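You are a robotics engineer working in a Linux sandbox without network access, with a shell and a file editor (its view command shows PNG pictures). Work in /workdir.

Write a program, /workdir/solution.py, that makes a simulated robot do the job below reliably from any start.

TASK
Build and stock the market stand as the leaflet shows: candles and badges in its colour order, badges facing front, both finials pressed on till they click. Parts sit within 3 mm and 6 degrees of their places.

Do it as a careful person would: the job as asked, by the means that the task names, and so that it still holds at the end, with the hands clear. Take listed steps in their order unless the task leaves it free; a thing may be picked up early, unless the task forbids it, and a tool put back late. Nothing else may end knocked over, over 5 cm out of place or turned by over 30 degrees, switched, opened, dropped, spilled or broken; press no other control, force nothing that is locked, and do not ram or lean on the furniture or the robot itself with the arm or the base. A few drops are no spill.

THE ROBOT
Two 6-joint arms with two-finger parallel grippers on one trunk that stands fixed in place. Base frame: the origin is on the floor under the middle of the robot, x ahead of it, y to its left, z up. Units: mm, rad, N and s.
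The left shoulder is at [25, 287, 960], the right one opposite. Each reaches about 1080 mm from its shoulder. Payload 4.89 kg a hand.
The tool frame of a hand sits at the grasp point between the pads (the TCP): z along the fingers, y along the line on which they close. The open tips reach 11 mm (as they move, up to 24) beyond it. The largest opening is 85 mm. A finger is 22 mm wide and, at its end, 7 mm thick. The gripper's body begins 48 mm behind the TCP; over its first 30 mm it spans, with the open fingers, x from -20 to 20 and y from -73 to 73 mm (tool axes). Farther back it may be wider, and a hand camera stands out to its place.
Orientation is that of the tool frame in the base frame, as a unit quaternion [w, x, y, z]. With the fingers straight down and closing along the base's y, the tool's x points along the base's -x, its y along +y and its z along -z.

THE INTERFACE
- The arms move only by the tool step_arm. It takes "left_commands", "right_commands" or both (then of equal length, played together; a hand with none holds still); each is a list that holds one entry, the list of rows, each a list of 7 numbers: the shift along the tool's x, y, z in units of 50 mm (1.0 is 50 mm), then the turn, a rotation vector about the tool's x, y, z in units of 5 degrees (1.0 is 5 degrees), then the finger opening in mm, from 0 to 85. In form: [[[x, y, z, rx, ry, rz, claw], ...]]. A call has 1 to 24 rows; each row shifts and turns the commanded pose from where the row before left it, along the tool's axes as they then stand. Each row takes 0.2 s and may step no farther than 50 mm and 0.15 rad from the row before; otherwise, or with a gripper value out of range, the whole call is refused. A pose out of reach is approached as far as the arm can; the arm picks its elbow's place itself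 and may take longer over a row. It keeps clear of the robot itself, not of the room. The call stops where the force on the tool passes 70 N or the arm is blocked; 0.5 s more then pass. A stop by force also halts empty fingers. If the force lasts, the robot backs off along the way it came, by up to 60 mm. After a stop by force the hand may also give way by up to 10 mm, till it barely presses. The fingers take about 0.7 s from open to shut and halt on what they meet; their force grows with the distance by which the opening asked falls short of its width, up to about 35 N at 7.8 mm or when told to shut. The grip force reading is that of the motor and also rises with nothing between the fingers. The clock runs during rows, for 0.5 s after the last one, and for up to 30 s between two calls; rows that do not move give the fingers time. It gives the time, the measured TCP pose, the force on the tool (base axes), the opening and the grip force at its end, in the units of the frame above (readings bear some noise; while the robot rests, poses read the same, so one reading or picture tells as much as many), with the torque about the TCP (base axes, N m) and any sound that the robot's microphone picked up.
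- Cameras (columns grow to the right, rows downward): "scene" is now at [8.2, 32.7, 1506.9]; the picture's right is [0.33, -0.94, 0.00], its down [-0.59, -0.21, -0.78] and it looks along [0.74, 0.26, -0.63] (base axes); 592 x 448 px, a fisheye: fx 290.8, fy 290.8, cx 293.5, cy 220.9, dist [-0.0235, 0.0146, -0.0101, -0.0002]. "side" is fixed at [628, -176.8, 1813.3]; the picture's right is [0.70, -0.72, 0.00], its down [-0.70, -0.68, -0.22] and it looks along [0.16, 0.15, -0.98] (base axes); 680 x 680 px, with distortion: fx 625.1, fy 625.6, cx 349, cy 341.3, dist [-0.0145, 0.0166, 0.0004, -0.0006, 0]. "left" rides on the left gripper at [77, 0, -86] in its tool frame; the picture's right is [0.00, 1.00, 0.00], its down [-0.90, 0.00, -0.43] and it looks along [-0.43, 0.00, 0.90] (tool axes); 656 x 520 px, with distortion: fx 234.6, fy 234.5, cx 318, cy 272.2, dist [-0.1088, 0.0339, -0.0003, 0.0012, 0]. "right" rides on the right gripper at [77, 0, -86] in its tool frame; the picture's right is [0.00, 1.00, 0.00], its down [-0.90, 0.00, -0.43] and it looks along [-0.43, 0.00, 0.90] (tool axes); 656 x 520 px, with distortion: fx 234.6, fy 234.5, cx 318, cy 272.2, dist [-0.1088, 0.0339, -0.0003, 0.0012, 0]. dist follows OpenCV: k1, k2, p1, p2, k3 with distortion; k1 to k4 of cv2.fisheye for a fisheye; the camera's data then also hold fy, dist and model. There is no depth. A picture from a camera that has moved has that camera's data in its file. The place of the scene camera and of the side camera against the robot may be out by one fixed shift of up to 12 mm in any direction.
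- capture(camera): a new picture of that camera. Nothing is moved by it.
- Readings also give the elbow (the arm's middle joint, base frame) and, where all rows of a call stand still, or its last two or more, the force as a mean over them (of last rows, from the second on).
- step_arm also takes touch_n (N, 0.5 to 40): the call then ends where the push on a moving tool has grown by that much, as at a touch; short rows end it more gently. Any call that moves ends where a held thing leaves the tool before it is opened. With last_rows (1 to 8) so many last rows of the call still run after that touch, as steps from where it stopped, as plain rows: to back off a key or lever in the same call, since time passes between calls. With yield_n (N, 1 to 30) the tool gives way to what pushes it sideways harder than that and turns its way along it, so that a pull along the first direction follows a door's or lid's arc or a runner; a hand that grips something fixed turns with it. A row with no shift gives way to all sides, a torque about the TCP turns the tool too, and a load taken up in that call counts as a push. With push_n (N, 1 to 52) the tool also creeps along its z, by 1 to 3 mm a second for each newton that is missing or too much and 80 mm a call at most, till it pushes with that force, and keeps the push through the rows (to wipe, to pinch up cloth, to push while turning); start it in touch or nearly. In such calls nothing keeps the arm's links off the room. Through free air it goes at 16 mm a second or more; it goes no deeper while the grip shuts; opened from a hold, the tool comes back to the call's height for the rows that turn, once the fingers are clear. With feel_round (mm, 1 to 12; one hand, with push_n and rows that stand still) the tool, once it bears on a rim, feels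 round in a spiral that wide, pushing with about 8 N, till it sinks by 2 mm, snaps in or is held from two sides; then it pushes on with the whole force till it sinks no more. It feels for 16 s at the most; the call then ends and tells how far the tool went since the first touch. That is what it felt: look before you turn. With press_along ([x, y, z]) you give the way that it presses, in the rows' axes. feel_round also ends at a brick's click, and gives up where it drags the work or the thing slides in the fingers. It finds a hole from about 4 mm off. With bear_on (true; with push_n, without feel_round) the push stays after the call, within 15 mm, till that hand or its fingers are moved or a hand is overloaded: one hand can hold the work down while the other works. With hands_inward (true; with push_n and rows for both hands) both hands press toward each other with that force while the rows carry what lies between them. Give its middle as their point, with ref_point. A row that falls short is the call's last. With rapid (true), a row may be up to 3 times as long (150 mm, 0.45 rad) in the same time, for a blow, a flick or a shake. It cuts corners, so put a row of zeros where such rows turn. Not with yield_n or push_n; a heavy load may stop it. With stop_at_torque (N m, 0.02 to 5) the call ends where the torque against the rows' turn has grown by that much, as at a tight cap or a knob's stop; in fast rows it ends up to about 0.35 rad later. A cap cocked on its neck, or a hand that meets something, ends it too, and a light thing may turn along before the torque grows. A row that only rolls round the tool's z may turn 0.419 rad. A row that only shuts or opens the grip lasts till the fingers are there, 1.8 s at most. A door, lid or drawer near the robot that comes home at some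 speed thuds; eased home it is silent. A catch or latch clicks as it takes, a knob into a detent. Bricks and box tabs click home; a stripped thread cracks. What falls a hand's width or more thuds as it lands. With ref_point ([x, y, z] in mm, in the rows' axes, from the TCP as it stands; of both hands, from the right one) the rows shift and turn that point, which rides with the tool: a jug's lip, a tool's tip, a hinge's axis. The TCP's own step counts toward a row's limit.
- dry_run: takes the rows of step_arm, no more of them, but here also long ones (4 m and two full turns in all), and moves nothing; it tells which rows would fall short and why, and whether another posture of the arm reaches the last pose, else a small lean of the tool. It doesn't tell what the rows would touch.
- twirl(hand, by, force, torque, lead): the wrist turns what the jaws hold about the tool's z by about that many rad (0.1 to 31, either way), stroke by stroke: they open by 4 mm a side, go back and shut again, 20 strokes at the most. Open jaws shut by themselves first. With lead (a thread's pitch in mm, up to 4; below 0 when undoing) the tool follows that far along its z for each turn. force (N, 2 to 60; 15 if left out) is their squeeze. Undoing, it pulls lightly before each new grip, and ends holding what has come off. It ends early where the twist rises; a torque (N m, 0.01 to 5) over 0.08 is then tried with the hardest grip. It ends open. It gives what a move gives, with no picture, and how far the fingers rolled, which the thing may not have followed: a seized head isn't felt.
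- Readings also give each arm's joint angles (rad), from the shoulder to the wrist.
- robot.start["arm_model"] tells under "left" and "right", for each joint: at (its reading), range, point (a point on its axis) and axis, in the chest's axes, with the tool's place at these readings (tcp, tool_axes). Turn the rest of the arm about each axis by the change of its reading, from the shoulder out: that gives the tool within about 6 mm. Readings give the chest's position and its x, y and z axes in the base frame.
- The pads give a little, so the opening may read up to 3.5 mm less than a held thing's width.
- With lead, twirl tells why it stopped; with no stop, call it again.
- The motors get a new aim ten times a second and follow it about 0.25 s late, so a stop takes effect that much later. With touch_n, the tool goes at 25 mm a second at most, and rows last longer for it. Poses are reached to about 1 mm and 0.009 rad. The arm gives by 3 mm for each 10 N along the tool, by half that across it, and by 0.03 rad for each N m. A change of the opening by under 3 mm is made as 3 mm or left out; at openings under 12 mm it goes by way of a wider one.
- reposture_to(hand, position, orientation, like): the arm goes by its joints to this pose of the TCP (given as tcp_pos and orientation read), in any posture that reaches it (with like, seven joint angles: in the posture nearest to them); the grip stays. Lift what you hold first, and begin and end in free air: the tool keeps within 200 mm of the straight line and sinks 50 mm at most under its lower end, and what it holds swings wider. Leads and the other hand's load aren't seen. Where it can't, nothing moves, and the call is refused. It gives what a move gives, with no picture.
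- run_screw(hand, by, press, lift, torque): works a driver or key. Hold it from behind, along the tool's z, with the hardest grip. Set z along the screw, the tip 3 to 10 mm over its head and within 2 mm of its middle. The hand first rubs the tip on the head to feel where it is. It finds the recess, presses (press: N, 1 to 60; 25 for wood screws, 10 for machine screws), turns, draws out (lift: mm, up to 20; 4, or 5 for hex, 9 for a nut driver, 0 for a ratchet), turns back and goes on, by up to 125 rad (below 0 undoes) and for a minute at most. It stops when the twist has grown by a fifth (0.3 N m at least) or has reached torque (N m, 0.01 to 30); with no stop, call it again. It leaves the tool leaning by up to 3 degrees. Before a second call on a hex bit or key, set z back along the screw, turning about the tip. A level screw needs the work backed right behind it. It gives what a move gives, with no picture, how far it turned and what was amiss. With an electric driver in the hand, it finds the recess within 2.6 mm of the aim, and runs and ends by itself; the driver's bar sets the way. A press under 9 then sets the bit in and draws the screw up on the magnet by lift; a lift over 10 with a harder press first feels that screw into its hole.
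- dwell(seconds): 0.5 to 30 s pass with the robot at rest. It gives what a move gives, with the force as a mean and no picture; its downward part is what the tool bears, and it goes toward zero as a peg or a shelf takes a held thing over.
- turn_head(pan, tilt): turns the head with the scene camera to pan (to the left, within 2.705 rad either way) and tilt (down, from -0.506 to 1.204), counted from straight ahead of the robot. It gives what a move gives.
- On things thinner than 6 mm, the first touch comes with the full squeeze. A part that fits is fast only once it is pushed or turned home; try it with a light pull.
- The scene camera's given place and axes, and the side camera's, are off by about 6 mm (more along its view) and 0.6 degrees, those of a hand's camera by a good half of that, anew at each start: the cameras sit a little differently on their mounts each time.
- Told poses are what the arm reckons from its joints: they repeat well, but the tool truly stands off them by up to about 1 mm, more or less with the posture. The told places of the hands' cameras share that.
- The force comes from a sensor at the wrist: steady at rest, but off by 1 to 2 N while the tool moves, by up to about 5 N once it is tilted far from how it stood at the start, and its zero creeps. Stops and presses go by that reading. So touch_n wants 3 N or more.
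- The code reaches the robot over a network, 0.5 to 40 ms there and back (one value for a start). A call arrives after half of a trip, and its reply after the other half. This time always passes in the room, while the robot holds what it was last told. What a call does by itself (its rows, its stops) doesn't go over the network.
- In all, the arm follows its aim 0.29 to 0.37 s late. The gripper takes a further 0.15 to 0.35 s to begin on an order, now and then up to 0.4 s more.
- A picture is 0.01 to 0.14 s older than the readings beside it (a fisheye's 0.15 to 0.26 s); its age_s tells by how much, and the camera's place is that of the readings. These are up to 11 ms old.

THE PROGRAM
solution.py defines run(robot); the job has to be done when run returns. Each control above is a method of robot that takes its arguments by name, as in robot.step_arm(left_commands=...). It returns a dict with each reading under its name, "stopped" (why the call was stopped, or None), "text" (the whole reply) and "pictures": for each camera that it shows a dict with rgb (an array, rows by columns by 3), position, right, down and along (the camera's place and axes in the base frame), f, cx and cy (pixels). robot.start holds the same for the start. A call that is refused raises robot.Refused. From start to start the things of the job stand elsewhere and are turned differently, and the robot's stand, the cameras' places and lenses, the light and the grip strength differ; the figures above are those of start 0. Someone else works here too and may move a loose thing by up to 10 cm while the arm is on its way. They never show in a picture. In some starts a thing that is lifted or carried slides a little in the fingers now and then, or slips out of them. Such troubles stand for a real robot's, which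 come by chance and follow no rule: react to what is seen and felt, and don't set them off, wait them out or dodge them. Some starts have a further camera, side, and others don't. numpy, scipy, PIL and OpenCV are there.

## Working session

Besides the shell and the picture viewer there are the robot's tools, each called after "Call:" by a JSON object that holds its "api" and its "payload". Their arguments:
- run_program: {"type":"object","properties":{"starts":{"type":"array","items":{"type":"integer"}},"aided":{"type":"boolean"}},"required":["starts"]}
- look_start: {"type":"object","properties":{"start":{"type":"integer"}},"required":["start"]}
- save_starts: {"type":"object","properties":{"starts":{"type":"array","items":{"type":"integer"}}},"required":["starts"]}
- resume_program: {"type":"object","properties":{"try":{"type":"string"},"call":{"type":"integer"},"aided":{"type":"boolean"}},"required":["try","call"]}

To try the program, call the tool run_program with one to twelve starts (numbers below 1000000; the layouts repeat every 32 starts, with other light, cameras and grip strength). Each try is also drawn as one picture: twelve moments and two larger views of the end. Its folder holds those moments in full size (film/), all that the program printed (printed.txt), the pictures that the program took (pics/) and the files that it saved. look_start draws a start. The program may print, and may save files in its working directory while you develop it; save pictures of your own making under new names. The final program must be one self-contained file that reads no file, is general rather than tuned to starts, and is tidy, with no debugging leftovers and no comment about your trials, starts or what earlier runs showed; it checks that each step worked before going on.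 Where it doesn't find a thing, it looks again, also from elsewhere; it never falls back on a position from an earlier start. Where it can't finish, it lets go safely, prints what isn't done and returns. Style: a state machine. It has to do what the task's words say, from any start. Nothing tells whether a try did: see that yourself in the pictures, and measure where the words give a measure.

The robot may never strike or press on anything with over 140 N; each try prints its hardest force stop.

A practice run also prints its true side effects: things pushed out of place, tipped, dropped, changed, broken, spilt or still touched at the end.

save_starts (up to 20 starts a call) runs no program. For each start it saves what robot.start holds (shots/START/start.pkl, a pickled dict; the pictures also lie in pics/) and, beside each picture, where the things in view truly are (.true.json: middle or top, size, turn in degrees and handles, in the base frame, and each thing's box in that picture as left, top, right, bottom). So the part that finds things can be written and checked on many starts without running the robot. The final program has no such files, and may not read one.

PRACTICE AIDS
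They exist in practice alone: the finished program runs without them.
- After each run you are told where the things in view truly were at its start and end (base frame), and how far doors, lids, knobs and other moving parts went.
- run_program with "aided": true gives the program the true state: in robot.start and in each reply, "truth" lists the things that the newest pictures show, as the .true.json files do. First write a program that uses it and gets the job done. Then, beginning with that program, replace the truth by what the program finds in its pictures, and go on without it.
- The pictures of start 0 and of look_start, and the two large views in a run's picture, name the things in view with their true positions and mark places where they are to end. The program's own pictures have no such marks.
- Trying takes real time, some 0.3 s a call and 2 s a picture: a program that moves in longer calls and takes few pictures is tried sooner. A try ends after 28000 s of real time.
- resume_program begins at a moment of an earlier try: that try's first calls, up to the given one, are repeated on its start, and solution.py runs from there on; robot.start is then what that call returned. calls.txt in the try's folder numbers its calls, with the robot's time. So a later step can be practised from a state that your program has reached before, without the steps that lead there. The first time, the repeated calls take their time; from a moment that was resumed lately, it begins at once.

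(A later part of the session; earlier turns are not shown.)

```bash
cd /workdir && cat src/c_fit.py
```

```text
# ---------------------------------------------------------------------------
# Pictures, and fitting shapes to their edges
# ---------------------------------------------------------------------------

EDGE_NOISE = 0.8                # pixels; generous, as neighbouring samples err together
MOUNT_SPREAD = (4.0, 0.45)      # mm and degrees by which a camera may sit off its told place
POSE_SPREAD = (0.5, 0.1)        # the same for the pose that a picture was taken from

TABLE_COLOUR = np.array([163.0, 168.0, 161.0])      # what the table top is balanced to

# Colour: hue range in degrees, saturation range, brightness range.
COLOURS = {
    "wood": ((20, 70), (0.09, 0.62), (90, 999)),
    "cream": ((-180, 180), (0.0, 0.45), (110, 999)),
    "white": ((-180, 180), (0.0, 0.135), (196, 999)),
    "grey": ((-180, 180), (0.0, 0.11), (50, 215)),
    "dark": ((-180, 180), (0.0, 1.0), (0, 150)),
    "reddish": ((-45, 12), (0.22, 1.0), (60, 999)),
    "greenish": ((90, 200), (0.14, 1.0), (30, 999)),
    "brown": ((5, 34), (0.25, 0.9), (18, 190)),
    "amber": ((16, 40), (0.45, 1.0), (70, 999)),
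    "teal": ((162, 198), (0.33, 1.0), (35, 999)),
    "pink": ((-72, -10), (0.06, 0.7), (70, 999)),
    "red": ((-14, 11), (0.45, 1.0), (45, 999)),
    "orange": ((14, 40), (0.55, 1.0), (60, 999)),
    "yellow": ((40, 64), (0.5, 1.0), (70, 999)),
    "green": ((95, 156), (0.3, 1.0), (25, 999)),
    "blue": ((204, 240), (0.4, 1.0), (30, 999)),
    "purple": ((250, 296), (0.3, 1.0), (30, 999)),
}


def hsv_of(rgb):
    hsv = cv2.cvtColor(np.asarray(rgb, np.float32).reshape(-1, 1, 3), cv2.COLOR_RGB2HSV)
    return [channel.reshape(rgb.shape[:-1]) for channel in hsv[:, 0].T]


def is_colour(rgb, name):
    hue, sat, val = hsv_of(rgb)
    (h0, h1), (s0, s1), (v0, v1) = COLOURS[name]
    return ((hue - h0) % 360 <= h1 - h0) & (sat >= s0) & (sat <= s1) & (val >= v0) & (val <= v1)


def likeness(rgb, name):
    """From 0 to 1: how near colours are to the named one's hue, and how strong."""
    hue, sat, _ = hsv_of(rgb)
    off = (hue - np.mean(COLOURS[name][0]) + 180) % 360 - 180
    return np.exp(-(off / 24) ** 2) * np.clip((sat - 0.05) / 0.3, 0, 1)


def level_grid(xs, ys, cell, z):
    x, y = np.meshgrid(np.arange(*xs, cell), np.arange(*ys, cell), indexing="ij")
    return np.stack([x, y, np.full_like(x, z)], -1)


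def camera_pose(picture):
    u, _, vt = np.linalg.svd(np.array([picture["right"], picture["down"], picture["along"]], float).T)
    return pose(picture["position"], u @ vt)


class View:
    """A hand camera's picture with the pose that it was taken from."""

    def __init__(self, hand, picture, opening):
        self.hand, self.opening = hand, opening
        self.rgb = np.asarray(picture["rgb"], np.float32)
        self.told_tool = camera_pose(picture) @ inverse(hand.told_mount)
        self.focal = np.array([picture["f"], picture.get("fy", picture["f"])], float)
        self.centre = np.array([picture["cx"], picture["cy"]], float)
        self.dist = np.r_[picture.get("dist", []), np.zeros(5)][:5]
        self.wobble = np.zeros(6)
        self.balance()

    def balance(self):
        """Even out exposure and colour cast by the grey of the table top."""
        points = level_grid((620, 1060), (-520, 560), 10.0, TABLE_Z).reshape(-1, 3)
        seen = self.colours(self.pixels(points[self.shows(points)]))
        grey = seen[(seen.min(1) > 0.78 * seen.max(1)) & (seen[:, 1] > seen[:, 0] - 8) & (seen[:, 1] < 225)]
        if len(grey) > 300:
            self.hand.gain = (TABLE_COLOUR / np.median(grey, 0)).astype(np.float32)
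        self.rgb = self.rgb * self.hand.gain

    @property
    def eye(self):
        return nudged(self.told_tool @ self.hand.mount, self.wobble)

    @property
    def tool(self):
        return self.eye @ inverse(self.hand.mount)

    def lens(self, local):
        """Pixels of points given in the camera's axes."""
        k1, k2, p1, p2, k3 = self.dist
        depth = np.maximum(local[..., 2], 1.0)
        x, y = local[..., 0] / depth, local[..., 1] / depth
        r2 = np.minimum(x * x + y * y, 3.5)
        radial = 1 + r2 * (k1 + r2 * (k2 + r2 * k3))
        bent = np.stack([x * radial + 2 * p1 * x * y + p2 * (r2 + 2 * x * x),
                         y * radial + p1 * (r2 + 2 * y * y) + 2 * p2 * x * y], -1)
        return np.clip(bent, -9, 9) * self.focal + self.centre

    def pixels(self, points):
        return self.lens(carry(inverse(self.eye), points))

    def inside(self, uv, margin=6):
        height, width = self.rgb.shape[:2]
        return ((uv[..., 0] > margin) & (uv[..., 0] < width - 1 - margin)
                & (uv[..., 1] > margin) & (uv[..., 1] < height - 1 - margin))

    def shows(self, points):
        """Which points are in the picture and not behind the gripper."""
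        gripper = np.vstack([finger_boxes(self.opening), PALM])
        shown = self.inside(self.pixels(points))
        shown[shown] = ~hidden(self.eye[:3, 3], points[shown], [(self.tool, gripper)], 1.0, 2.0)
        return shown

    def moved_to(self, tool):
        """A stand-in for the view that the camera would have with the tool there."""
        view = copy.copy(self)
        view.told_tool, view.wobble = tool, np.zeros(6)
        return view

    def coverage(self, thing):
        """How much of a thing is in sight, and how large."""
        points = carry(thing.world(), thing.shape.rows[::3, :3])
        return (self.shows(points) / np.linalg.norm(points - self.eye[:3, 3], axis=1) ** 0.5).sum()

    def colours(self, uv):
        flat = uv.reshape(-1, 2).astype(np.float32)
        padded = np.zeros((-(-max(len(flat), 1) // 512) * 512, 2), np.float32)
        padded[:len(flat)] = flat
        out = cv2.remap(self.rgb, padded.reshape(-1, 512, 2), None, cv2.INTER_LINEAR,
                        borderMode=cv2.BORDER_REPLICATE)
        return out.reshape(-1, 3)[:len(flat)].reshape(*uv.shape[:-1], 3)


def hidden(eye, points, solids, grow, slack):
    """Which points are hidden from eye by the solids, each a pose with its boxes."""
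    blocked = np.zeros(len(points), bool)
    for T, boxes in solids:
        back = inverse(T)
        start = carry(back, eye)
        ray = carry(back, points) - start
        length = np.linalg.norm(ray, axis=1)
        ray = np.where(np.abs(ray) < 1e-6, 1e-6, ray)[:, None]
        half = np.maximum(boxes[:, 3:] + grow, 0.05)
        a, b = (boxes[:, :3] - half - start) / ray, (boxes[:, :3] + half - start) / ray
        enter, leave = np.minimum(a, b).max(2), np.maximum(a, b).min(2)
        blocked |= ((enter < leave) & (leave > 0) & (enter < (1 - slack / length)[:, None])).any(1)
    return blocked


def visible_edges(view, thing, others):
    """A thing's edge samples that the view shows: rows, pixels, outward normals, creases and trust."""
    T, eye = thing.world(view), view.eye[:3, 3]
    local_eye = carry(inverse(T), eye)
    rows = thing.shape.edges_from(local_eye)
    sight = unit(local_eye - rows[:, :3])
    shows_a, shows_b = (sight * rows[:, 6:9]).sum(1) > 0.03, (sight * rows[:, 13:16]).sum(1) > 0.03
    keep = np.where(rows[:, 20] == OUTLINE, shows_a | shows_b, shows_a) & view.shows(carry(T, rows[:, :3]))
    rows, shows_a, shows_b = rows[keep], shows_a[keep], shows_b[keep]
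    world = carry(T, rows[:, :3])
    uv = view.pixels(world)
    along = view.pixels(carry(T, rows[:, :3] + rows[:, 3:6])) - uv
    normal = unit(along[:, ::-1] * (1, -1))
    width_a, width_b = [((view.pixels(carry(T, rows[:, :3] + rows[:, i:i + 3] * rows[:, i + 3:i + 4])) - uv)
                         * normal).sum(1) for i in (9, 16)]
    normal *= -np.sign(np.where(shows_a, width_a, width_b))[:, None]
    narrow = (shows_a & (np.abs(width_a) < 2.2)) | (shows_b & (np.abs(width_b) < 2.2) & (rows[:, 20] == OUTLINE))
    crease = shows_a & shows_b & (rows[:, 20] == OUTLINE)
    keep = (np.linalg.norm(along, axis=1) > 0.25) & ~(narrow & crease)
    keep &= ~hidden(eye, world, [(T, thing.shape.cores)], -0.4, 1.2)
    keep &= ~hidden(eye, world, [other.solid(view) for other in others if other is not thing], 0.3, 3.0)
    trust = np.where(narrow, 0.4, 1.0) * np.where(crease, 0.6, 1.0)
    return rows[keep], uv[keep], normal[keep], crease[keep], trust[keep]


class Match:
    """For each of a thing's edge samples in a view, the edges within reach pixels that could be it."""

    def __init__(self, view, thing, others, reach):
        self.view, self.thing = view, thing
        rows, uv, self.normal, self.crease, trust = visible_edges(view, thing, others)
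        self.points, kind = rows[:, :3], rows[:, 20]
        if len(rows) == 0:
            return
        across = np.arange(-reach - 3, reach + 3.1, 0.5)
        tangent = self.normal[:, ::-1] * (1, -1)
        grid = (uv[:, None, None] + across[None, :, None, None] * self.normal[:, None, None]
                + np.array([-1.5, -0.5, 0.5, 1.5])[None, None, :, None] * tangent[:, None, None])
        profile = view.colours(grid).mean(2)
        slope = 2 * gaussian_filter1d(profile, 1.3, axis=1, order=1, mode="nearest")
        strength = np.linalg.norm(slope, axis=2)
        own = is_colour(profile, thing.colour)
        if (kind == PAINT).any():
            own = np.where((kind == PAINT)[:, None], is_colour(profile, "red"), own | is_colour(profile, "red"))
        here, before, after = strength[:, 6:-6], strength[:, 5:-7], strength[:, 7:-5]
        good = (here > before) & (here >= after) & (here > 4.0)
        good &= (kind != RIM)[:, None] | (slope[:, 6:-6].sum(2) < 0)
        # Light thrown up by a shelf tints what is held over it, so its colour counts for less.
        score = good * here * np.where(own[:, 3:-9] | own[:, 1:-11], 1.0, 0.25 if thing.holder else 0.0)
        score = np.where(score > 0.3 * score.max(1, keepdims=True), score, 0.0)
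        offset = across[6:-6] + 0.25 * (before - after) / np.minimum(before + after - 2 * here, -1e-6)
        best = np.argsort(-score, 1)[:, :3]
        score = np.take_along_axis(score, best, 1)
        self.found = ((uv * self.normal).sum(1)[:, None]
                      + np.where(score > 0, np.take_along_axis(offset, best, 1), 1e3))
        self.trust = trust[:, None] * np.minimum(score / 15.0, 1.0)

    def errors(self):
        """Pixels from each sample to its nearest candidate, their weights, and the samples in the camera's axes."""
        local = carry(inverse(self.view.eye) @ self.thing.world(self.view), self.points)
        errors = self.found - (self.view.lens(local) * self.normal).sum(1)[:, None]
        nearest = np.abs(errors).argmin(1)[:, None]
        return np.take_along_axis(errors, nearest, 1)[:, 0], np.take_along_axis(self.trust, nearest, 1)[:, 0], local


def matches_of(views, things, others, reach):
    found = [Match(view, thing, others, reach) for view in views for thing in things]
    return [match for match in found if len(match.points)]


def edge_count(views, things, others):
    """How many of the things' outline samples lie on an edge of the pictures, and how many are in sight."""
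    errors = [m.errors()[0][~m.crease] for m in matches_of(views, things, others, 2)]
    errors = np.concatenate(errors) if errors else np.zeros(0)
    return int((np.abs(errors) < 1.2).sum()), len(errors)


def agreement(views, things, others):
    found, in_sight = edge_count(views, things, others)
    return found / max(in_sight, 10)


def presence(views, thing, others, unseen=0.0):
    """The share of a thing's body that has its colour, as far as the views show it other than edge-on."""
    coloured = in_sight = 0.0
    for view in views:
        points = carry(thing.world(view), thing.shape.body)
        uv, solids = view.pixels(points), [other.solid(view) for other in others if other is not thing]
        if np.linalg.eigvalsh(np.cov(uv.T))[0] > 1.5:
            seen = view.shows(points) & ~hidden(view.eye[:3, 3], points, solids, 0.0, 1.0)
            in_sight += seen.mean()
            coloured += (seen & is_colour(view.colours(uv), thing.colour)).mean()
    return coloured / in_sight if in_sight > 0.1 else unseen


def is_missing(views, thing, others):
    return presence(views, thing, others, unseen=1.0) < 0.3


def fit(views, free, others, reaches=(6, 3, 2), calibrate=False):
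    """Move things until their edges lie on those of the pictures.

    free maps each thing to the spread that its pose may have: mm along and degrees about its
    own axes. With calibrate the cameras' mounts move too.
    """
    hands = list(dict.fromkeys(view.hand for view in views)) if calibrate else []
    owners = {**free, **dict.fromkeys(views, POSE_SPREAD), **dict.fromkeys(hands, MOUNT_SPREAD)}
    column = {owner: slice(6 * i, 6 * i + 6) for i, owner in enumerate(owners)}
    spread = np.array([np.repeat(values, 6 // len(values)) for values in owners.values()], float)
    stiffness = 1 / np.maximum(np.c_[spread[:, :3], np.radians(spread[:, 3:])].ravel(), 1e-6) ** 2
    start = {thing: (thing.pose if thing.home is None else thing.home) @ pose(thing.pivot) for thing in free}

    for reach in reaches:
        matches = matches_of(views, free, others, reach)
        for cutoff in np.geomspace(reach + 1.0, max(1.2, reach / 3), 4):
            drift = np.concatenate([twist_between(start[t], t.pose @ pose(t.pivot)) for t in free]
                                   + [v.wobble for v in views] + [twist_between(h.told_mount, h.mount) for h in hands])
            H, g = np.diag(stiffness), -stiffness * drift
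            for match in matches:
                view = match.view
                error, weight, local = match.errors()
                weight = weight * np.maximum(1 - (error / cutoff) ** 2, 0) ** 2 / EDGE_NOISE ** 2
                uv = view.lens(local)
                slope = np.stack([((view.lens(local + 0.05 * e) - uv) * match.normal).sum(1) / 0.05
                                  for e in np.eye(3)], 1)
                blocks = {}
                for thing in match.thing.lineage():
                    if thing in free:
                        frame = inverse(view.eye) @ thing.world(view) @ pose(thing.pivot)
                        own = slope @ frame[:3, :3]
                        blocks[thing] = np.c_[own, np.cross(carry(inverse(frame), local), own)]
                if match.thing.holder is not view.hand:
                    for owner in (view, view.hand) if calibrate else (view,):
                        blocks[owner] = -np.c_[slope, np.cross(local, slope)]
                J, used = np.hstack(list(blocks.values())), np.r_[tuple(column[owner] for owner in blocks)]
                H[np.ix_(used, used)] += J.T @ (J * weight[:, None])
                g[used] += J.T @ (weight * np.clip(error, -50, 50))
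            step = np.linalg.solve(H, g)
            for thing in free:
                thing.pose = nudged(thing.pose @ pose(thing.pivot), step[column[thing]]) @ pose(-thing.pivot)
            for view in views:
                view.wobble = view.wobble + step[column[view]]
            for hand in hands:
                hand.mount = nudged(hand.mount, step[column[hand]])


def merit(views, things, others):
    found, in_sight = edge_count(views, things, others)
    return found - 0.5 * (in_sight - found)


def refit(views, lead, starts, spread, others, reaches):
    """Fit a thing, with what it carries, from other starting poses; it takes the best if that is clearly better."""
    group = [thing for thing in others if lead in thing.lineage()]
    free = {**{thing: thing.play for thing in group}, lead: spread}

    def state():
        return [thing.pose for thing in group], [view.wobble for view in views], lead.home

    def restore(poses, wobbles, home):
        lead.home = home
        for thing, T in zip(group, poses):
            thing.pose = T
        for view, wobble in zip(views, wobbles):
            view.wobble = wobble

    first = best = state()
    most = merit(views, group, others)
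    most += 4 + 0.1 * abs(most)
    for start in starts:
        restore(first[0], [np.zeros(6)] * len(views), None)
        lead.pose = start
        fit(views, free, others, reaches)
        lead.home = None if first[2] is None else lead.pose
        score = merit(views, group, others)
        if score > most:
            best, most = state(), score
    restore(*best)
    return best is not first
```

```bash
cd /workdir && cat src/d_find.py src/e_arm.py
```

```text
# ---------------------------------------------------------------------------
# Finding things on the table
# ---------------------------------------------------------------------------

WORK_AREA = ((520.0, 1280.0), (-640.0, 700.0))
CELL = 4.0
FULL_TURN, HALF_TURN = np.arange(-180, 180, 3.0), np.arange(-90, 90, 2.0)


class ColourMap:
    """What some views say about the colours on level planes over the table: 1 yes, -1 no, 0 not seen."""

    def __init__(self, views, known=(), area=WORK_AREA):
        self.views, self.area = views, area
        self.solids = {view: [thing.solid(view) for thing in known] for view in views}
        self.levels, self.layers = {}, {}

    def level(self, z):
        if z not in self.levels:
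            points = level_grid(*self.area, CELL, z)
            flat, self.levels[z] = points.reshape(-1, 3), []
            for view in self.views:
                seen = view.shows(flat)
                seen[seen] = ~hidden(view.eye[:3, 3], flat[seen], self.solids[view], 2.0, 6.0)
                self.levels[z].append((seen.reshape(points.shape[:2]), view.colours(view.pixels(points))))
        return self.levels[z]

    def layer(self, z, colour):
        z = TABLE_Z + 6.0 * round((z - TABLE_Z) / 6.0)
        if (z, colour) not in self.layers:
            votes = sum(seen * (2.0 * is_colour(rgb, colour) - 1) for seen, rgb in self.level(z))
            count = sum(seen.astype(float) for seen, _ in self.level(z))
            self.layers[z, colour] = np.pad((votes / np.maximum(count, 1)).astype(np.float32), 60)
        return self.layers[z, colour]

    def places(self, marks, stance, yaws, count):
        """The best level places for a thing with these marks that stands like stance: score and pose."""
        points = carry(stance, [point for point, _, _ in marks])
        layers = [self.layer(point[2], colour) for point, (_, colour, _) in zip(points, marks)]
        weights = np.array([weight for _, _, weight in marks], np.float32)
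        rows, columns = np.array(layers[0].shape) - 120
        scores = np.zeros((len(yaws), rows, columns), np.float32)
        for score, yaw in zip(scores, yaws):
            cells = np.round(carry(turn(EZ, yaw), points)[:, :2] / CELL).astype(int) + 60
            for (i, j), layer, weight in zip(cells, layers, weights / np.abs(weights).sum()):
                score += weight * layer[i:i + rows, j:j + columns]
        found = []
        for _ in range(count):
            k, i, j = np.unravel_index(scores.argmax(), scores.shape)
            place = shift(self.area[0][0] + i * CELL, self.area[1][0] + j * CELL) @ turn(EZ, yaws[k]) @ stance
            found.append((float(scores[k, i, j]), place))
            alike = np.abs((np.asarray(yaws) - yaws[k] + 180) % 360 - 180) < 20
            scores[alike, max(i - 4, 0):i + 5, max(j - 4, 0):j + 5] = -9
        return found

    def table_area(self):
        """The ranges of x and y over which the grey of the table top shows."""
        grey = cv2.medianBlur(np.uint8(self.layer(TABLE_Z, "grey")[60:-60, 60:-60] > 0), 7)
        _, labels, sizes, _ = cv2.connectedComponentsWithStats(grey)
        points = level_grid(*self.area, CELL, TABLE_Z)[labels == 1 + sizes[1:, cv2.CC_STAT_AREA].argmax()]
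        return [tuple(np.percentile(points[:, i], (0.2, 99.8))) for i in (0, 1)]

    def room_around(self, thing):
        """A function that tells how far points lie inside the free table top, were the thing not there."""
        points = level_grid(*self.area, CELL, TABLE_Z)
        own = (np.abs(carry(inverse(thing.world()), points)[..., :2]) < thing.shape.boxes[0, 3:5] + 6).all(-1)
        free = np.uint8(own | (self.layer(TABLE_Z, "grey")[60:-60, 60:-60] > 0))
        free = cv2.medianBlur(cv2.morphologyEx(free, cv2.MORPH_CLOSE, np.ones((3, 3), np.uint8)), 3)
        room = CELL * (distance_transform_edt(free) - distance_transform_edt(1 - free))

        def room_at(spots):
            cells = np.round((spots[..., :2] - points[0, 0, :2]) / CELL).astype(int)
            return room[tuple(np.moveaxis(np.clip(cells, 0, np.array(room.shape) - 1), -1, 0))]
        return room_at


def best_order(table, colours):
    """The likeliest order of the colours and its lead over the next, from a table [guess, place, colour]."""
    scores = {order: np.sqrt(table[:, range(len(order)), order]).mean(1).max()
              for order in itertools.permutations(range(len(colours)))}
    first, second = sorted(scores, key=scores.get, reverse=True)[:2]
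    return [colours[i] for i in first], scores[first] - scores[second]


def read_row(view, leaflet, spots, colours):
    """The order in which the leaflet shows the colours at its spots, and how sure that is."""
    guesses, patch = level_grid((-7, 7.1), (-5, 5.1), 1.0, 0.0), level_grid((-2, 2.1), (-2, 2.1), 2.0, 0.0)
    points = guesses.reshape(-1, 1, 1, 3) + np.array(spots)[:, None] + patch.reshape(-1, 3)
    points = carry(leaflet.world() @ SHEET, points)
    around = carry(leaflet.world() @ SHEET, level_grid((-45, 5), (15, 85), 5.0, 0.0).reshape(-1, 3))
    rgb = view.colours(view.pixels(points)) / np.median(view.colours(view.pixels(around)), 0)
    return best_order(np.stack([(likeness(rgb, name) * view.shows(points)).mean(2) for name in colours], 2), colours)


def around(point, reach):
    return (point[0] - reach, point[0] + reach), (point[1] - reach, point[1] + reach)


def track(views, root, things):
    """Bring a thing and what it carries up to date; the share of their edges that the views bear out."""
    group = [thing for thing in things if root in thing.lineage()]
    fit(views, {thing: thing.play for thing in group}, things, (5, 3, 2))
    if agreement(views, group, things) < 0.75:
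        refit(views, root, [root.pose], 3 * np.array(root.play), things, (16, 10, 6, 3, 2))
    return agreement(views, group, things)


def track_load(view, part, things):
    """Bring the pose of a part in the fingers up to date. Only a wide one shows clearly that it has slid there."""
    fit([view], {part: part.play}, things, (5, 3, 2))
    if np.ptp(part.shape.corners[:, 0]) > 100 and agreement([view], [part], things) < 0.8:
        down = unit(-view.tool[2, :3] * (1, 0, 1))
        starts = [pose(PAD_MIDDLE + slid * down) @ turn(EY, swung) @ pose(-PAD_MIDDLE) @ part.home
                  for slid in (0, 7, 14, 22, -6) for swung in (0, -7, 7, -15, 15)]
        refit([view], part, starts, 2 * part.play, things, (8, 4, 2))


def seek_moved(views, root, things):
    """Fit the base or the tray, with what it carries, from the likeliest places near where it was."""
    group = [thing for thing in things if root in thing.lineage()]
    marks = [(carry(inverse(root.pose) @ thing.world(), point), colour, weight)
             for thing in group for point, colour, weight in thing.shape.marks]
    others = [thing for thing in things if thing not in group]
    colours = ColourMap(views, others, around(root.pose[:2, 3], 330))
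    found = colours.places(marks, shift(z=TABLE_Z), yaw_of(root.pose) + np.arange(-60, 61, 2.0), 5)
    refit(views, root, [T for _, T in found], ON_TABLE, things, (12, 8, 4, 2))


class Stain:
    """Where a view has a part's colour over the table: above 0 yes, below 0 no, 0 where that cannot be told."""

    SPAN, GRAIN = 1.8, 0.009        # of the undistorted picture, in tangents

    def __init__(self, view, part, things):
        self.back = inverse(view.eye)
        rays = 1500 * level_grid((-self.SPAN, self.SPAN), (-self.SPAN, self.SPAN), self.GRAIN, 1.0)
        far, eye = carry(view.eye, rays.reshape(-1, 3)), view.eye[:3, 3]
        own = is_colour(view.colours(view.lens(rays)), "white" if part.colour == "cream" else part.colour).ravel()
        alike = [thing.solid(view) for thing in things
                 if thing is not part and (thing.colour == part.colour or thing.kind == "leaflet")]
        votes = np.where(own & hidden(eye, far, [TABLE], 0, 0), 1.0, -0.5) * view.shows(far)
        votes[own] *= ~hidden(eye, far[own], alike, 2, 0)
        self.votes = np.float32(votes.reshape(rays.shape[:2]))
        self.blur(2.0)

    def blur(self, width):
        self.soft = cv2.GaussianBlur(self.votes, (0, 0), width)

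    def at(self, points):
        """The votes at points, and where these are in the picture."""
        local = carry(self.back, points)
        cells = (local[..., :2] / np.maximum(local[..., 2:], 1) + self.SPAN) / self.GRAIN + 0.5
        cells = np.clip(cells, 0, len(self.soft) - 1)
        return self.soft[cells[..., 0].astype(int), cells[..., 1].astype(int)], cells

    def cover(self, bodies):
        """For each body of points, how much more of the picture it covers with the colour than without."""
        votes, cells = self.at(bodies)
        cells = cells - cells.mean(1, keepdims=True)
        return votes.mean(1) * np.abs(np.linalg.det(cells.transpose(0, 2, 1) @ cells)) ** 0.3


def poses_by_colour(views, part, things, area):
    """Resting poses in which a part accounts for most of its colour in the views, the best first.

    They are found by a random search uphill.
    """
    stains, chance = [Stain(view, part, things) for view in views], np.random.default_rng(len(views))
    body = part.shape.body[:64] - part.shape.middle
    agility = 8 / np.sqrt((body ** 2).mean(0).sum() - (body ** 2).mean(0) + 200)      # rad about each of its axes
    grid = level_grid(*area, 7.0, TABLE_Z + 300).reshape(-1, 3)
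    grounds = np.full(len(grid), TABLE_Z + 20)
    for thing in things:
        if thing is not part and thing.kind != "leaflet":
            corners = carry(thing.world(), thing.shape.corners)
            over = ((grid > corners.min(0) - 30) & (grid < corners.max(0) + 30))[:, :2].all(1)
            grounds[over] = np.maximum(grounds[over], min(corners[:, 2].max(), TABLE_Z + 110))
    nearest = cKDTree(grid[:, :2])

    def settled(middles, turns):
        """The middles, moved so that the part neither floats nor sinks into the table, and their scores."""
        points = middles[:, None] + body @ turns.transpose(0, 2, 1)
        lowest, (off, i) = points[..., 2].min(1), nearest.query(middles[:, :2])
        drop = (np.clip(lowest, TABLE_Z, grounds[i] + 4) - lowest)[:, None] * EZ
        return middles + drop, sum(stain.cover(points + drop[:, None]) for stain in stains) - 1e6 * (off > 7)

    reach = np.abs(body).max()
    spots = np.vstack([(grid * (1, 1, 0) + z * EZ)[z < grounds + min(reach, 50)] for z in TABLE_Z + np.arange(4, 160, 10)])
    votes = np.array([stain.at(spots)[0] for stain in stains])
    spots = spots[np.argsort(-(np.sqrt(votes + 0.51) * (votes != 0)).sum(0))[:int(30 + 12 * reach)]]
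    turns = Rotation.random(6000, chance).as_matrix()
    middles, scores = settled(chance.choice(spots, 6000), turns)
    for size in np.geomspace(1.0, 0.06, 24):
        best = np.argsort(-scores)[:int(60 + 200 * size)]
        for stain in stains:
            stain.blur(0.4 + 1.3 * size)
        steps = chance.normal(0, size, (10, len(best), 6)) * np.linspace(0, 1, 10)[:, None, None]
        swings = Rotation.from_rotvec((steps[..., 3:] * agility).reshape(-1, 3)).as_matrix()
        turns = (turns[best] @ swings.reshape(10, -1, 3, 3)).reshape(-1, 3, 3)
        middles, scores = settled((middles[best] + 12 * steps[..., :3]).reshape(-1, 3), turns)
        kept = scores.reshape(10, -1).argmax(0) * len(best) + np.arange(len(best))
        middles, turns, scores = middles[kept], turns[kept], scores[kept]
    return [pose(middles[i], turns[i]) @ pose(-part.shape.middle) for i in np.argsort(-scores)]


def likely_poses(views, part, things, area):
    """Where a lost part may be: where its colour is, straight under where it was, or shifted on the level."""
    last, middle, starts = part.world(), pose(part.shape.middle), []
    for T in poses_by_colour(views, part, things, area):
        if part.kind == "finial":
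            T = pose((T @ middle)[:3, 3]) @ inverse(middle)
        if all(distance(T @ middle, other @ middle) > 6 or abs(T[:3, 2] @ other[:3, 2]) < 0.97 for other in starts):
            starts.append(T)
    flips = [np.eye(4)] + [middle @ turn(axis, 180) @ inverse(middle) for axis in np.eye(3) if part.kind != "finial"]
    starts = [start @ flip for start in starts[:3] for flip in flips] + [at_height(last, z) for z in (TABLE_Z + 3, RACK_Z)]
    if part.shape.marks:
        colours = ColourMap(views, [thing for thing in things if thing is not part], area)
        yaws = [0] if part.shape.rounds else HALF_TURN
        starts += [T for z in (TABLE_Z, RACK_Z) for _, T in colours.places(part.shape.marks, shift(z=z), yaws, 2)]
    return starts


def seek_part(views, part, things, area):
    """Find a part wherever and however it lies in an area; False, and no change, where the views do not show it."""
    last, found = part.world(), []
    for start in likely_poses(views, part, things, area):
        part.lay(start)
        for view in views:
            view.wobble = np.zeros(6)
        fit(views, {part: (4, 4, 4, 0.1, 0.1, 0.1) if part.kind == "finial" else ANYHOW}, things, (8, 5, 3, 2))
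        # Of two poses that look alike, the likelier has turned over less and has its foot nearer to the old place.
        doubt = lean_of(inverse(last) @ part.pose) / 30 + np.hypot(*(part.pose - last)[:2, 3]) / 25
        log("  seek", part.middle(), part.pose[:3, 2], part.pose[:3, 1], edge_count(views, [part], things), round(presence(views, part, things), 2), round(doubt, 1), quiet=True)  #dev
        if presence(views, part, things) > 0.55 and agreement(views, [part], things) > 0.5:
            found.append((merit(views, [part], things) - doubt, part.pose))
    T = max(found, key=lambda one: one[0])[1] if found else last
    if part.shape.rounds and lean_of(T) > 3:
        T = T @ turn(EZ, np.degrees(np.arctan2(T[2, 1], T[2, 0])))      # a round part gets a level y
    part.lay(T, UPRIGHT if part.kind == "finial" else LOOSE)
    return bool(found)


# ---------------------------------------------------------------------------
# The arms
# ---------------------------------------------------------------------------

DOWN = turn(EY, 180)            # the tool with its fingers down and its camera on the robot's side
ARM_LENGTH = 817.0              # upper arm and forearm
WRIST_LINK, TOOL_LENGTH = 100.0, 242.0
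MAX_STRETCH = ARM_LENGTH - 9.0
MAX_ROLL, MAX_LEAN = 168.0, 95.0
STIFFNESS = 3.3                 # N for each mm that the arm gives
PAD_MIDDLE = np.array([0, 0, 12.0])
WRIST_BOX = np.array([[0, 0, 0, 55, 55, 55]], float)


class Trouble(Exception):
    """A step did not work out."""


def tool_pose(position, yaw=0.0, tilt=0.0, cant=0.0):
    """Tilt swings the fingers away from the camera's side; cant swings them along the closing line."""
    return pose(position) @ turn(EZ, yaw) @ turn((cant, -tilt, 0), 1) @ DOWN


def tool_angles(T):
    upright = T @ DOWN
    swing = unit(np.cross(EZ, upright[:3, 2])) * lean_of(upright)
    yaw = yaw_of(turn(swing, -1) @ upright)
    cant, pitch, _ = carry(turn(EZ, -yaw), swing)
    return np.array([yaw, -pitch, cant])


def way_out(T):
    """The way along which the open fingers leave a part at the tool pose T: as nearly up as may be."""
    up = EZ - T[2, 1] * T[:3, 1]
    return unit(up) if np.linalg.norm(up) > 0.7 else -T[:3, 2]


class Hand:
    """One arm with its gripper and camera."""

    def __init__(self, robot, name):
        self.robot, self.name = robot, name
        self.sign = 1.0 if name == "left" else -1.0
        start, model = robot.start, robot.start["arm_model"][name]
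        points = np.array(model["point"], float)
        self.shoulder = points[0] + start["chest position"]
        self.offset = float((points[5] - points[0]) @ np.array(model["axis"][1]))
        u, _, vt = np.linalg.svd(np.array(model["tool_axes"], float).T)
        self.told_mount = inverse(pose(start[name + "_tcp_pos"], u @ vt)) @ camera_pose(start["pictures"][name])
        self.mount, self.gain = self.told_mount.copy(), np.ones(3, np.float32)
        self.claw, self.load, self.skew, self.sounds = 85.0, None, np.eye(4), ""
        self.note(start)
        self.free_force = self.force        # the last reading with nothing touched

    def note(self, reply):
        w, x, y, z = reply[self.name + "_orientation"]
        self.tool = pose(reply[self.name + "_tcp_pos"], Rotation.from_quat([x, y, z, w]).as_matrix()) @ self.skew
        self.force = np.array(reply[self.name + "_force"], float)
        self.opening = float(reply[self.name + "_opening"])
        self.stopped = reply.get("stopped")
        self.sounds += reply.get("heard") or ""

    def posture(self, T):
        """Stretch of the arm, roll of the last joint, and the places of the wrist's joints, for tool poses."""
        x, z = T[..., :3, 0], T[..., :3, 2]
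        wrist = T[..., :3, 3] - TOOL_LENGTH * z
        dx, dy = wrist[..., 0] - self.shoulder[0], wrist[..., 1] - self.shoulder[1]
        heading = np.arctan2(dy, dx) - np.arcsin(np.clip(self.offset / np.hypot(dx, dy), -1, 1))
        across = np.stack([-np.sin(heading), np.cos(heading), 0 * heading], -1)
        link = unit(np.cross(z, across))
        knuckle = wrist - WRIST_LINK * link
        forearm_end = knuckle - self.offset * across
        roll = np.degrees(np.arctan2((np.cross(link, x) * z).sum(-1), -(link * x).sum(-1)))
        return np.linalg.norm(forearm_end - self.shoulder, axis=-1), roll, (knuckle, forearm_end)

    def strain(self, T):
        """How awkward tool poses are for the arm; endless where it cannot reach them."""
        stretch, roll, (knuckle, forearm_end) = self.posture(T)
        lean = np.degrees(np.arccos(np.clip(-T[..., 2, 2], -1, 1)))
        sideways = np.abs((unit(knuckle - forearm_end) * T[..., :3, 2]).sum(-1))
        cost = (np.maximum(stretch - 750, 0) / 45) ** 2 + (np.maximum(np.abs(roll) - 135, 0) / 25) ** 2
        cost = cost + (roll / 250) ** 2 + (np.maximum(lean - 48, 0) / 12) ** 2
        fits = (stretch <= MAX_STRETCH) & (np.abs(roll) <= MAX_ROLL) & (lean <= MAX_LEAN) & (sideways < 0.88)
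        return np.where(fits, cost, np.inf)

    def within_reach(self, T):
        """The pose, drawn level toward the shoulder as far as is needed to reach it."""
        for _ in range(8):
            excess = self.posture(T)[0] - MAX_STRETCH
            if excess <= 0:
                break
            T = pose(unit((self.shoulder - T[:3, 3]) * (1, 1, 0)) * (excess + 1.0)) @ T
        return T

    def solids(self, T, opening):
        wrist = [(pose(point), WRIST_BOX) for point in self.posture(T)[2]]
        return [(T, np.vstack([finger_boxes(opening), HAND_BODY]))] + wrist

    def line(self, A, B, step=45.0):
        """Poses from A to B, turning the way round that the last joint allows."""
        first, last = tool_angles(A), tool_angles(B)
        wanted = self.posture(B)[1] - self.posture(A)[1]
        change = last - first
        change[0] -= 360 * np.round((change[0] - wanted) / 360)
        count = int(max(1, np.ceil(distance(A, B) / step), np.ceil(np.abs(change).sum() / 8.0)))
        poses = [tool_pose(A[:3, 3] + s * (B[:3, 3] - A[:3, 3]), *(first + s * change))
                 for s in np.arange(1, count + 1) / count]
        return [self.within_reach(T) for T in poses[:-1]] + [B]

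    def follow(self, poses, **options):
        """Go through the poses; False where the move was stopped."""
        rows, last = [], self.tool
        for T in poses:
            twist = twist_between(last, T)
            count = int(max(1, np.ceil(np.linalg.norm(twist[:3]) / 49), np.ceil(np.linalg.norm(twist[3:]) / 0.145)))
            for i in range(count):
                along = spin(twist[3:] * i / count).T @ twist[:3]
                rows.append([*along / count / 50, *np.degrees(twist[3:]) / count / 5])
            last = T
        for chunk in np.array_split(np.array(rows), -(-len(rows) // 24)):
            self.send(chunk, **options)
            if self.stopped:
                return False
        return True

    def send(self, rows, **options):
        commands = [[[float(v) for v in row] + [float(self.claw)] for row in rows]]
        self.note(self.robot.step_arm(**{self.name + "_commands": commands}, **options))
        if self.load and (self.opening < 1.0 or "left the tool" in (self.stopped or "")):
            self.let_go()
            raise Trouble("the part slipped out of the fingers")

    def go(self, T, step=45.0, **options):
        return self.follow(self.line(self.tool, T, step), **options)

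    def glide(self, offset, step=45.0, **options):
        """Shift the tool without turning it."""
        count = int(np.ceil(max(np.linalg.norm(offset), 0.1) / step))
        return self.follow([pose(np.array(offset) * (i + 1) / count) @ self.tool for i in range(count)], **options)

    def rise(self, height, step=45.0, **options):
        return self.glide((self.within_reach(shift(z=height) @ self.tool) - self.tool)[:3, 3], step, **options)

    def press(self, force, **options):
        """Push straight down."""
        self.send(np.zeros((3, 6)), push_n=force, press_along=[float(v) for v in -self.tool[2, :3]], **options)

    def bears(self):
        """Whether something under the hand has stopped it or holds it up."""
        return bool(self.stopped) or self.force[2] > self.free_force[2] + 2.2

    def grip(self, opening):
        self.claw = opening
        self.send(np.zeros((1, 6)))

    def take(self, thing, held):
        """From now on the thing rides with the tool, at the pose held, and slides about the pads if at all."""
        closing = np.abs(held[1, :3])
        thing.lay(held, np.r_[1.5 - 1.1 * closing, 0.4 + 1.6 * closing])
        self.load, thing.holder, thing.home = thing, self, held
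        thing.pivot = carry(inverse(held), PAD_MIDDLE)

    def let_go(self):
        self.load.lay(self.load.world())
        self.load = None

    def look(self):
        return View(self, self.robot.capture(camera=self.name)["pictures"][self.name], self.opening)

    def trust(self, view):
        """Take the tool to be where a fitted view, just taken, has it."""
        self.skew = inverse(view.told_tool) @ view.tool
        self.tool = view.tool
```

```bash
cd /workdir && cat src/f_plan.py
```

```text
# ---------------------------------------------------------------------------
# Planning: clearance, grips and routes
# ---------------------------------------------------------------------------

FAR = 30.0                      # wider gaps count as this wide
TILTS = (-20, -10, 0, 8, 16, 24, 32, 40, 48)
PAD_WIDTH = 22.0
SAG = 30.0                      # how far a part may slide down in the fingers unseen


def box_set(solids):
    """Middles, axes and half sizes, in the base frame, of all the boxes of some solids."""
    return (np.vstack([carry(T, boxes[:, :3]) for T, boxes in solids]),
            np.vstack([np.broadcast_to(T[:3, :3].T, (len(boxes), 3, 3)) for T, boxes in solids]),
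            np.vstack([boxes[:, 3:] for _, boxes in solids]))


def obstacles_of(things, table=True):
    return box_set([TABLE] * table + [thing.solid() for thing in things])


def gaps(solids, obstacles):
    """For each box of the obstacles, the gap to the nearest box of the solids; below 0 where they overlap."""
    (middle_a, axes_a, half_a), (middle_b, axes_b, half_b) = box_set(solids), obstacles
    apart = middle_b[None] - middle_a[:, None]
    outside = np.maximum(np.abs(np.einsum("jkl,ijl->ijk", axes_b, apart)) - half_b, 0)
    i, j = np.nonzero(np.linalg.norm(outside, axis=2) - np.linalg.norm(half_a, axis=1)[:, None] < FAR)
    crossed = np.cross(axes_a[i][:, :, None], axes_b[j][:, None]).reshape(-1, 9, 3)
    ways = unit(np.concatenate([axes_a[i], axes_b[j], crossed + 1e-6 * EZ], 1))
    room = (np.abs(ways @ apart[i, j, :, None]) - np.abs(ways @ axes_a[i].transpose(0, 2, 1)) @ half_a[i, :, None]
            - np.abs(ways @ axes_b[j].transpose(0, 2, 1)) @ half_b[j, :, None])
    result = np.full(len(middle_b), FAR)
    np.minimum.at(result, j, room.max((1, 2), initial=-np.inf))
    return result


class Grip:
    """The tool's pose in a part's axes, the width between the pads, and what speaks against it."""

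    def __init__(self, T, width, cost, slack):
        self.pose, self.width, self.opening, self.cost = T, width, width + slack, cost

    def squared(self, held):
        """A part's pose in the tool once the pads have squared and centred it."""
        swing = pose(axes=spin(np.cross(held[:3, :3] @ self.pose[:3, 1], EY)))
        square = pose(PAD_MIDDLE) @ swing @ pose(-PAD_MIDDLE) @ held
        return shift(y=-(square @ self.pose)[1, 3]) @ square


class Handling:
    """How a kind of part is held and seated.

    A hold is a pose in the part's axes, at the lowest height of the finger tips, with the height
    over it where the pads should bear, and a cost. The part looks the same after each of its
    turns. It may land on ledges at some heights over its seat; the first is the rim, on which
    it rests squarely when shifted by beside. The hand is clear of it once it has risen by clear.
    """

    def __init__(self, kind, holds, width, turns, ledges, beside, clear, slack=9.0, tilts=TILTS):
        self.kind, self.ledges, self.beside, self.clear = kind, ledges, beside, clear
        self.turns = np.array([turn(EZ, 360.0 * i / turns) for i in range(turns)])
        self.grips, body = [], box_set([(np.eye(4), SHAPES[kind].boxes)])
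        for (hold, bearing, cost), tilt, flip in itertools.product(holds, tilts, (0, 180) if turns == 1 else (0,)):
            T = hold @ turn(EZ, flip) @ self.over_hold(width, bearing, tilt)
            if gaps([(T, HAND_BODY)], body).min() > 3:
                self.grips.append(Grip(T, width, cost + ((tilt - 8) / (24 if tilt > 8 else 18)) ** 2, slack))

    @staticmethod
    def over_hold(width, bearing, tilt):
        """The tool's pose over a hold, with the pads' lowest corner level with it and their middle over it."""
        t, tip = np.radians(max(abs(tilt), 0.01)), finger_reach(width)
        behind = bearing * np.tan(t)
        ahead = min(bearing / np.tan(t), PAD_WIDTH / np.cos(t) - behind)
        along = (behind - ahead) / 2 - tip * np.sin(t) + PAD_WIDTH / 2 * np.cos(t)
        return tool_pose((np.sign(tilt) * along, 0, tip * np.cos(t) + PAD_WIDTH / 2 * np.sin(t)), 0, tilt)

    def grips_at(self, T):
        """The grips on a part at the pose T: the usual ones where it stands upright, else pinches from above."""
        if lean_of(T) < 6:
            return self.grips
        grips, up, body = [], T[2, :3], box_set([(np.eye(4), SHAPES[self.kind].boxes)])
        for point, axis, width, bearings, cost in PINCHES[self.kind]:
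            over = unit(up - (up @ axis) * axis)
            hold = pose(point, np.c_[np.cross(axis, over), axis, over])
            for bearing, tilt, flip in itertools.product(bearings, range(-72, 49, 8), (0, 180) if abs(up @ axis) < 0.7 else ()):
                tool = hold @ shift(z=-bearing) @ turn(EZ, flip) @ self.over_hold(width, bearing, tilt)
                if gaps([(tool, np.vstack([finger_boxes(width + 2), HAND_BODY]))], body).min() > 0.3:
                    grips.append(Grip(tool, width, cost + 4 / bearing + (tilt / 60) ** 2, 12.0))
        return grips

    def strains(self, hand, T, grip):
        """The tool's poses for a grip on each turn of a part at T, and their strain there and on the way up."""
        tools = T @ self.turns @ grip
        return tools, np.maximum(hand.strain(tools), hand.strain(shift(z=self.clear) @ tools))


def holds_along(floor, bearing):
    return [(shift(x, 0, floor), bearing, (x / 45) ** 2) for x in (0, -25, 25, -50, 50, -75, 75)]


HANDLING = {handling.kind: handling for handling in (
    Handling("base", [(shift(x, 0, 14.5) @ turn(EZ, 90), 2.5, 0) for x in (-140, 140)], 20, 1, (), None, 25,
             slack=3.0, tilts=(0,)),
    Handling("side", [(shift(10, 0, 42), 15, 0), (shift(30, 0, 56), 15, 0.8), (shift(-24, 0, 22), 15, 1.2)],
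             9, 1, (12,), (0, 5.5), 66),
    Handling("candle shelf", holds_along(1.5, 6), 54, 2, (16,), (5, 0), 35),
    Handling("badge shelf", holds_along(1.5, 6), 54, 2, (16,), (5, 0), 35),
    Handling("badge", [(shift(0, -2, 21), 9, 0)], 6, 1, (9,), (0, 3.5), 45),
    Handling("candle", [(shift(z=55), 12, 0)], 22, 24, (48,), (0, 4.5), 60),
    Handling("post", [(shift(z=60), 13, 0), (shift(z=68), 9, 0.5)], 14, 24, (11,), (0, 4.5), 72),
    Handling("sign", holds_along(14, 11), 16, 2, (46, 37), (0, 4.5), 58),
    Handling("finial", [(shift(z=2.5), 5.5, 0)], 20, 24, (9,), None, 30),
)}


# Where a fallen part can be pinched: point, closing line, width, heights of the point over the finger tips, cost.
PINCHES = {
    "side": [((10, 0, 57), EY, 9, (15,), 0), ((30, 0, 71), EY, 9, (15, 8), 0), ((-30, 0, 42), EY, 9, (15,), 0.5),
             ((30, 0, 70), EX, 60, (3, 8), 0), ((30, 0, 93), EX, 26, (3, 6), 1), ((-30, 0, 57), EX, 26, (3, 6), 2)],
    "candle shelf": [((x, 0, 6), EY, 54, (4.5, 2.5), abs(x) / 45) for x in (0, -40, 40)],
    "badge shelf": [((x, 0, 6), EY, 54, (4.5, 2.5), abs(x) / 45) for x in (0, -40, 40)],
    "badge": [((0, -2, 30), EY, 6, (8,), 0), ((0, -3, 28.5), EX, 26, (1.5,), 0), ((0, 0, 40), EX, 36, (1, 3), 4)],
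    "candle": [((0, 0, z), EY, 22, (9, 5), 0) for z in (68, 62)],
    "post": [((0, 0, z), EY, 14, (5.5, 3.5), 0) for z in (72, 55)],
    "sign": [((x, 0, 22), EY, 16, (10, 5), abs(x) / 45) for x in (0, -40, 40)]
            + [((x, 0, 18), EZ, 36, (6.5,), abs(x) / 45) for x in (0, -40, 40)],
    "finial": [],
}


def crowding(hand, tool, opening, obstacles):
    """A cost for what stands near the hand at a pose; endless where it would touch."""
    gap = gaps(hand.solids(tool, opening), obstacles)
    return ((np.maximum(8 - gap, 0) / 5) ** 2).sum() if gap.min() > 0.5 else np.inf


def roomiest(hand, tools, costs, opening, obstacles):
    """The cost and the index of the best of some tool poses, with their crowding counted in."""
    best = (np.inf, 0)
    for i in np.argsort(costs):
        if costs[i] >= best[0]:
            break
        best = min(best, (costs[i] + crowding(hand, tools[i], opening, obstacles), i))
    return best


class Plan:
    """Which hand takes a part with which grip, and with which of its turns it takes and seats it."""

    def __init__(self, cost, part, hand, grip, pick_turn=np.eye(4), seat_turn=np.eye(4)):
        self.cost, self.part, self.hand, self.grip = cost, part, hand, grip
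        self.pick_turn, self.seat_turn, self.clear = pick_turn, seat_turn, HANDLING[part.kind].clear


def plan_move(part, start, seat, hands, things):
    """The best plan that brings a part from the pose start to the pose seat, or None."""
    handling, options, best = HANDLING[part.kind], [], None
    grips = handling.grips_at(start)
    poses = np.array([grip.pose for grip in grips]).reshape(-1, 1, 4, 4)
    for hand in hands:
        ends = [handling.strains(hand, T, poses) for T in (start, seat)]
        least = np.array([grip.cost for grip in grips]) + sum(strains.min(1) for _, strains in ends)
        options += [(least[i], hand, grips[i], [(tools[i], strains[i]) for tools, strains in ends])
                    for i in np.nonzero(np.isfinite(least))[0]]
    obstacles = obstacles_of([thing for thing in things if thing is not part])
    for least, hand, grip, ends in sorted(options, key=lambda option: option[0]):
        if least >= (best.cost if best else np.inf):
            break
        cost_a, a = roomiest(hand, *ends[0], grip.opening, obstacles)
        cost_b, b = roomiest(hand, *ends[1], grip.opening, obstacles) if cost_a < np.inf else (np.inf, 0)
        if grip.cost + cost_a + cost_b < (best.cost if best else np.inf):
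            best = Plan(grip.cost + cost_a + cost_b, part, hand, grip, handling.turns[a], handling.turns[b])
    return best


def resting_poses(part, stances, near, things, room_at):
    """Poses for laying a part on the free table in one of the stances, the nearest places first."""
    spots = level_grid((660, 900), (-500, 501), 40.0, TABLE_Z).reshape(-1, 3)
    obstacles, taken = obstacles_of([thing for thing in things if thing is not part], table=False), []
    for spot in spots[np.argsort(np.linalg.norm(spots - near, axis=1))]:
        if room_at(spot) < 40 or any(np.linalg.norm(spot - other) < 100 for other in taken):
            continue
        for stance in stances:
            corners = carry(stance, part.shape.corners)
            T = pose(spot - (*carry(stance, part.shape.middle)[:2], corners[:, 2].min())) @ stance
            if room_at(carry(T, part.shape.corners)).min() > 15 and gaps([(T, part.shape.boxes)], obstacles).min() > 25:
                taken.append(spot)
                yield T


def plan_turn_over(part, seat, hands, things, room_at):
    """A plan and a goal for laying a fallen part down afresh, so that it can be taken to its seat; or None."""
    lying = {"side": (turn(EX, 90), turn(EX, -90)), "badge": (turn(EX, -90),), "candle": (turn(EY, 90),),
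             "post": (turn(EY, 90),)}.get(part.kind, (np.eye(4),))
    stances = [turn(EZ, yaw) @ stance for yaw in range(0, 360, 30) for stance in lying]
    for goal in itertools.islice(resting_poses(part, stances, (720, 0, TABLE_Z), things, room_at), 90):
        plan = plan_move(part, part.world(), goal, hands, things)
        if plan and plan_move(part, goal, seat, hands, things):
            return plan, goal
    return None


def plan_press(part, hands, things):
    """The hand and the pose with which the shut fingers rest on top of a part."""
    boxes = part.shape.boxes
    top = max(boxes[:, :3] + boxes[:, 3:] * EZ, key=lambda point: point[2])
    yaws, tilts = np.array(list(itertools.product(range(-180, 180, 15), range(0, 40, 5)))).T
    tools = np.array([tool_pose(carry(part.world(), top), yaw, tilt) @ shift(z=-finger_reach(0))
                      for yaw, tilt in zip(yaws, tilts)])
    obstacles = obstacles_of([thing for thing in things if thing is not part])
    options = [(*roomiest(hand, tools, hand.strain(shift(z=12) @ tools) + (tilts / 6) ** 2, 0, obstacles), hand)
               for hand in hands]
    cost, i, hand = min(options, key=lambda option: option[0])
    if cost == np.inf:
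        raise Trouble("no hand reaches the top of the part")
    return hand, tools[i]


def effort(bases, demands, hands, things):
    """For each of some poses of the base, what it costs to bring the demanded parts to their places on it."""
    total = np.zeros(len(bases))
    for part, place in demands:
        handling, least = HANDLING[part.kind], np.full(len(bases), 8.0)
        obstacles = obstacles_of([thing for thing in things if thing is not part])
        for hand, grip in itertools.product(hands, handling.grips):
            pick = roomiest(hand, *handling.strains(hand, part.world(), grip.pose), grip.opening, obstacles)[0]
            if np.isfinite(pick):
                seat = handling.strains(hand, (bases @ place)[:, None], grip.pose)[1].min(1)
                least = np.minimum(least, grip.cost + pick + seat)
        total += least + least ** 2 / 3
    return total


def slide_path(A, B):
    """Poses of a thing that slides on the table from A to B."""
    change = (yaw_of(B) - yaw_of(A) + 180) % 360 - 180
    steps = np.linspace(0, 1, 2 + int(distance(A, B) / 10 + abs(change) / 3))
    return np.array([pose(s * (B[:3, 3] - A[:3, 3])) @ A @ turn(EZ, s * change) for s in steps])


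def wrench_on(path, end):
    """How hard the table's friction twists the grip at x = end along a slide, as a share of the most it can."""
    spread = 140.0              # of the friction round the middle of the base
    x, y, _, _, _, yaw = np.array([twist_between(A, B) for A, B in zip(path, path[1:])]).T
    twist = np.abs(spread ** 2 * yaw - end * y) / np.sqrt(x ** 2 + y ** 2 + (spread * yaw) ** 2 + 1e-9)
    return twist.max() / np.hypot(spread, end)


def plan_slide(base, demands, hands, things, room_at):
    """A plan and a goal for drawing the base to where the work is easiest; None where it is best left."""
    here, handling = base.world(), HANDLING["base"]
    rim = np.c_[base.shape.rows[:, :3], np.ones(len(base.shape.rows))][::3]

    def room(poses):
        return room_at((poses @ rim.T).transpose(0, 2, 1)).min(1)

    moves = np.array(list(itertools.product(range(-240, 41, 20), range(-140, 141, 20), range(-120, 121, 10))), float)
    goals = np.array([shift(x, y) @ here @ turn(EZ, yaw) for x, y, yaw in moves])
    moves, goals = moves[room(goals) > 6], goals[room(goals) > 6]
    efforts = effort(np.r_[[here], goals], demands, hands, things)
    best, least = None, efforts[0]
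    costs = (efforts[1:] + np.maximum(24 - room(goals), 0) / 12
             + 4.0 + np.hypot(*moves[:, :2].T) / 120 + np.abs(moves[:, 2]) / 50)
    obstacles = obstacles_of([thing for thing in things if base not in thing.lineage()])
    for i in np.argsort(costs):
        if costs[i] >= least:
            break
        path = slide_path(here, goals[i])
        squeeze = (np.maximum(4 - room(path).min(), 0) / 8) ** 2
        wrench = {end: 5 * wrench_on(path, 140 * end) ** 4 for end in (-1, 1)}
        for hand, grip in itertools.product(hands, handling.grips):
            cost = grip.cost + costs[i] + squeeze + wrench[np.sign(grip.pose[0, 3])]
            cost += handling.strains(hand, path[:, None], grip.pose)[1].max()
            if cost < least:
                cost += max(crowding(hand, T @ grip.pose, grip.opening, obstacles) for T in path[::2])
                if cost < least:
                    best, least = (Plan(cost, base, hand, grip), goals[i]), cost
    return best


def is_clear(hand, T, obstacles):
    """Whether the hand and its load keep well clear of the obstacles with the tool at T."""
    load = [(shift(z=-sag) @ T @ hand.load.pose, hand.load.shape.boxes) for sag in (0, SAG - 17) if hand.load]
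    return gaps(hand.solids(T, max(hand.opening, hand.claw)) + load, obstacles).min() > 16


def route(hand, goal, things):
    """Poses up, across and down to the goal, as low as keeps the hand and its load well clear."""
    obstacles = obstacles_of([thing for thing in things if thing is not hand.load])
    for z in np.arange(max(hand.tool[2, 3], goal[2, 3]), 1200, 15):
        up, over = hand.within_reach(at_height(hand.tool, z)), hand.within_reach(at_height(goal, z))
        if all(is_clear(hand, T, obstacles) for T in [over, up] + hand.line(up, over, 15)):
            return up, over, goal
    raise Trouble("there is no free way for the hand")


def is_at(part, T):
    return distance(T, part.world()) < 3 and min(angle(T @ other, part.world()) for other in HANDLING[part.kind].turns) < 9


def top_of(things):
    return max(carry(thing.world(), thing.shape.corners)[:, 2].max() for thing in things)


def likeliest_spot(misses):
    """Where to try a part next, as an offset from where its seat seems to be, after it missed at these.

    The camera is less sure along its line of sight, which is x, than across it.
    """
    spots = level_grid((-4, 4.1), (-4, 4.1), 0.25, 0.0)[..., :2]
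    far = (spots ** 2 * (0.65, 1.3)).sum(-1)
    belief = np.exp(-far / 1.3) + 0.08 * np.exp(-far / 6.0)
    for miss in misses:
        belief *= 1 - 0.9 * np.exp(-(((spots - miss) ** 2).sum(-1) / 0.5) ** 2)
    return spots.reshape(-1, 2)[cv2.GaussianBlur(belief, (0, 0), 2.0).argmax()]
```

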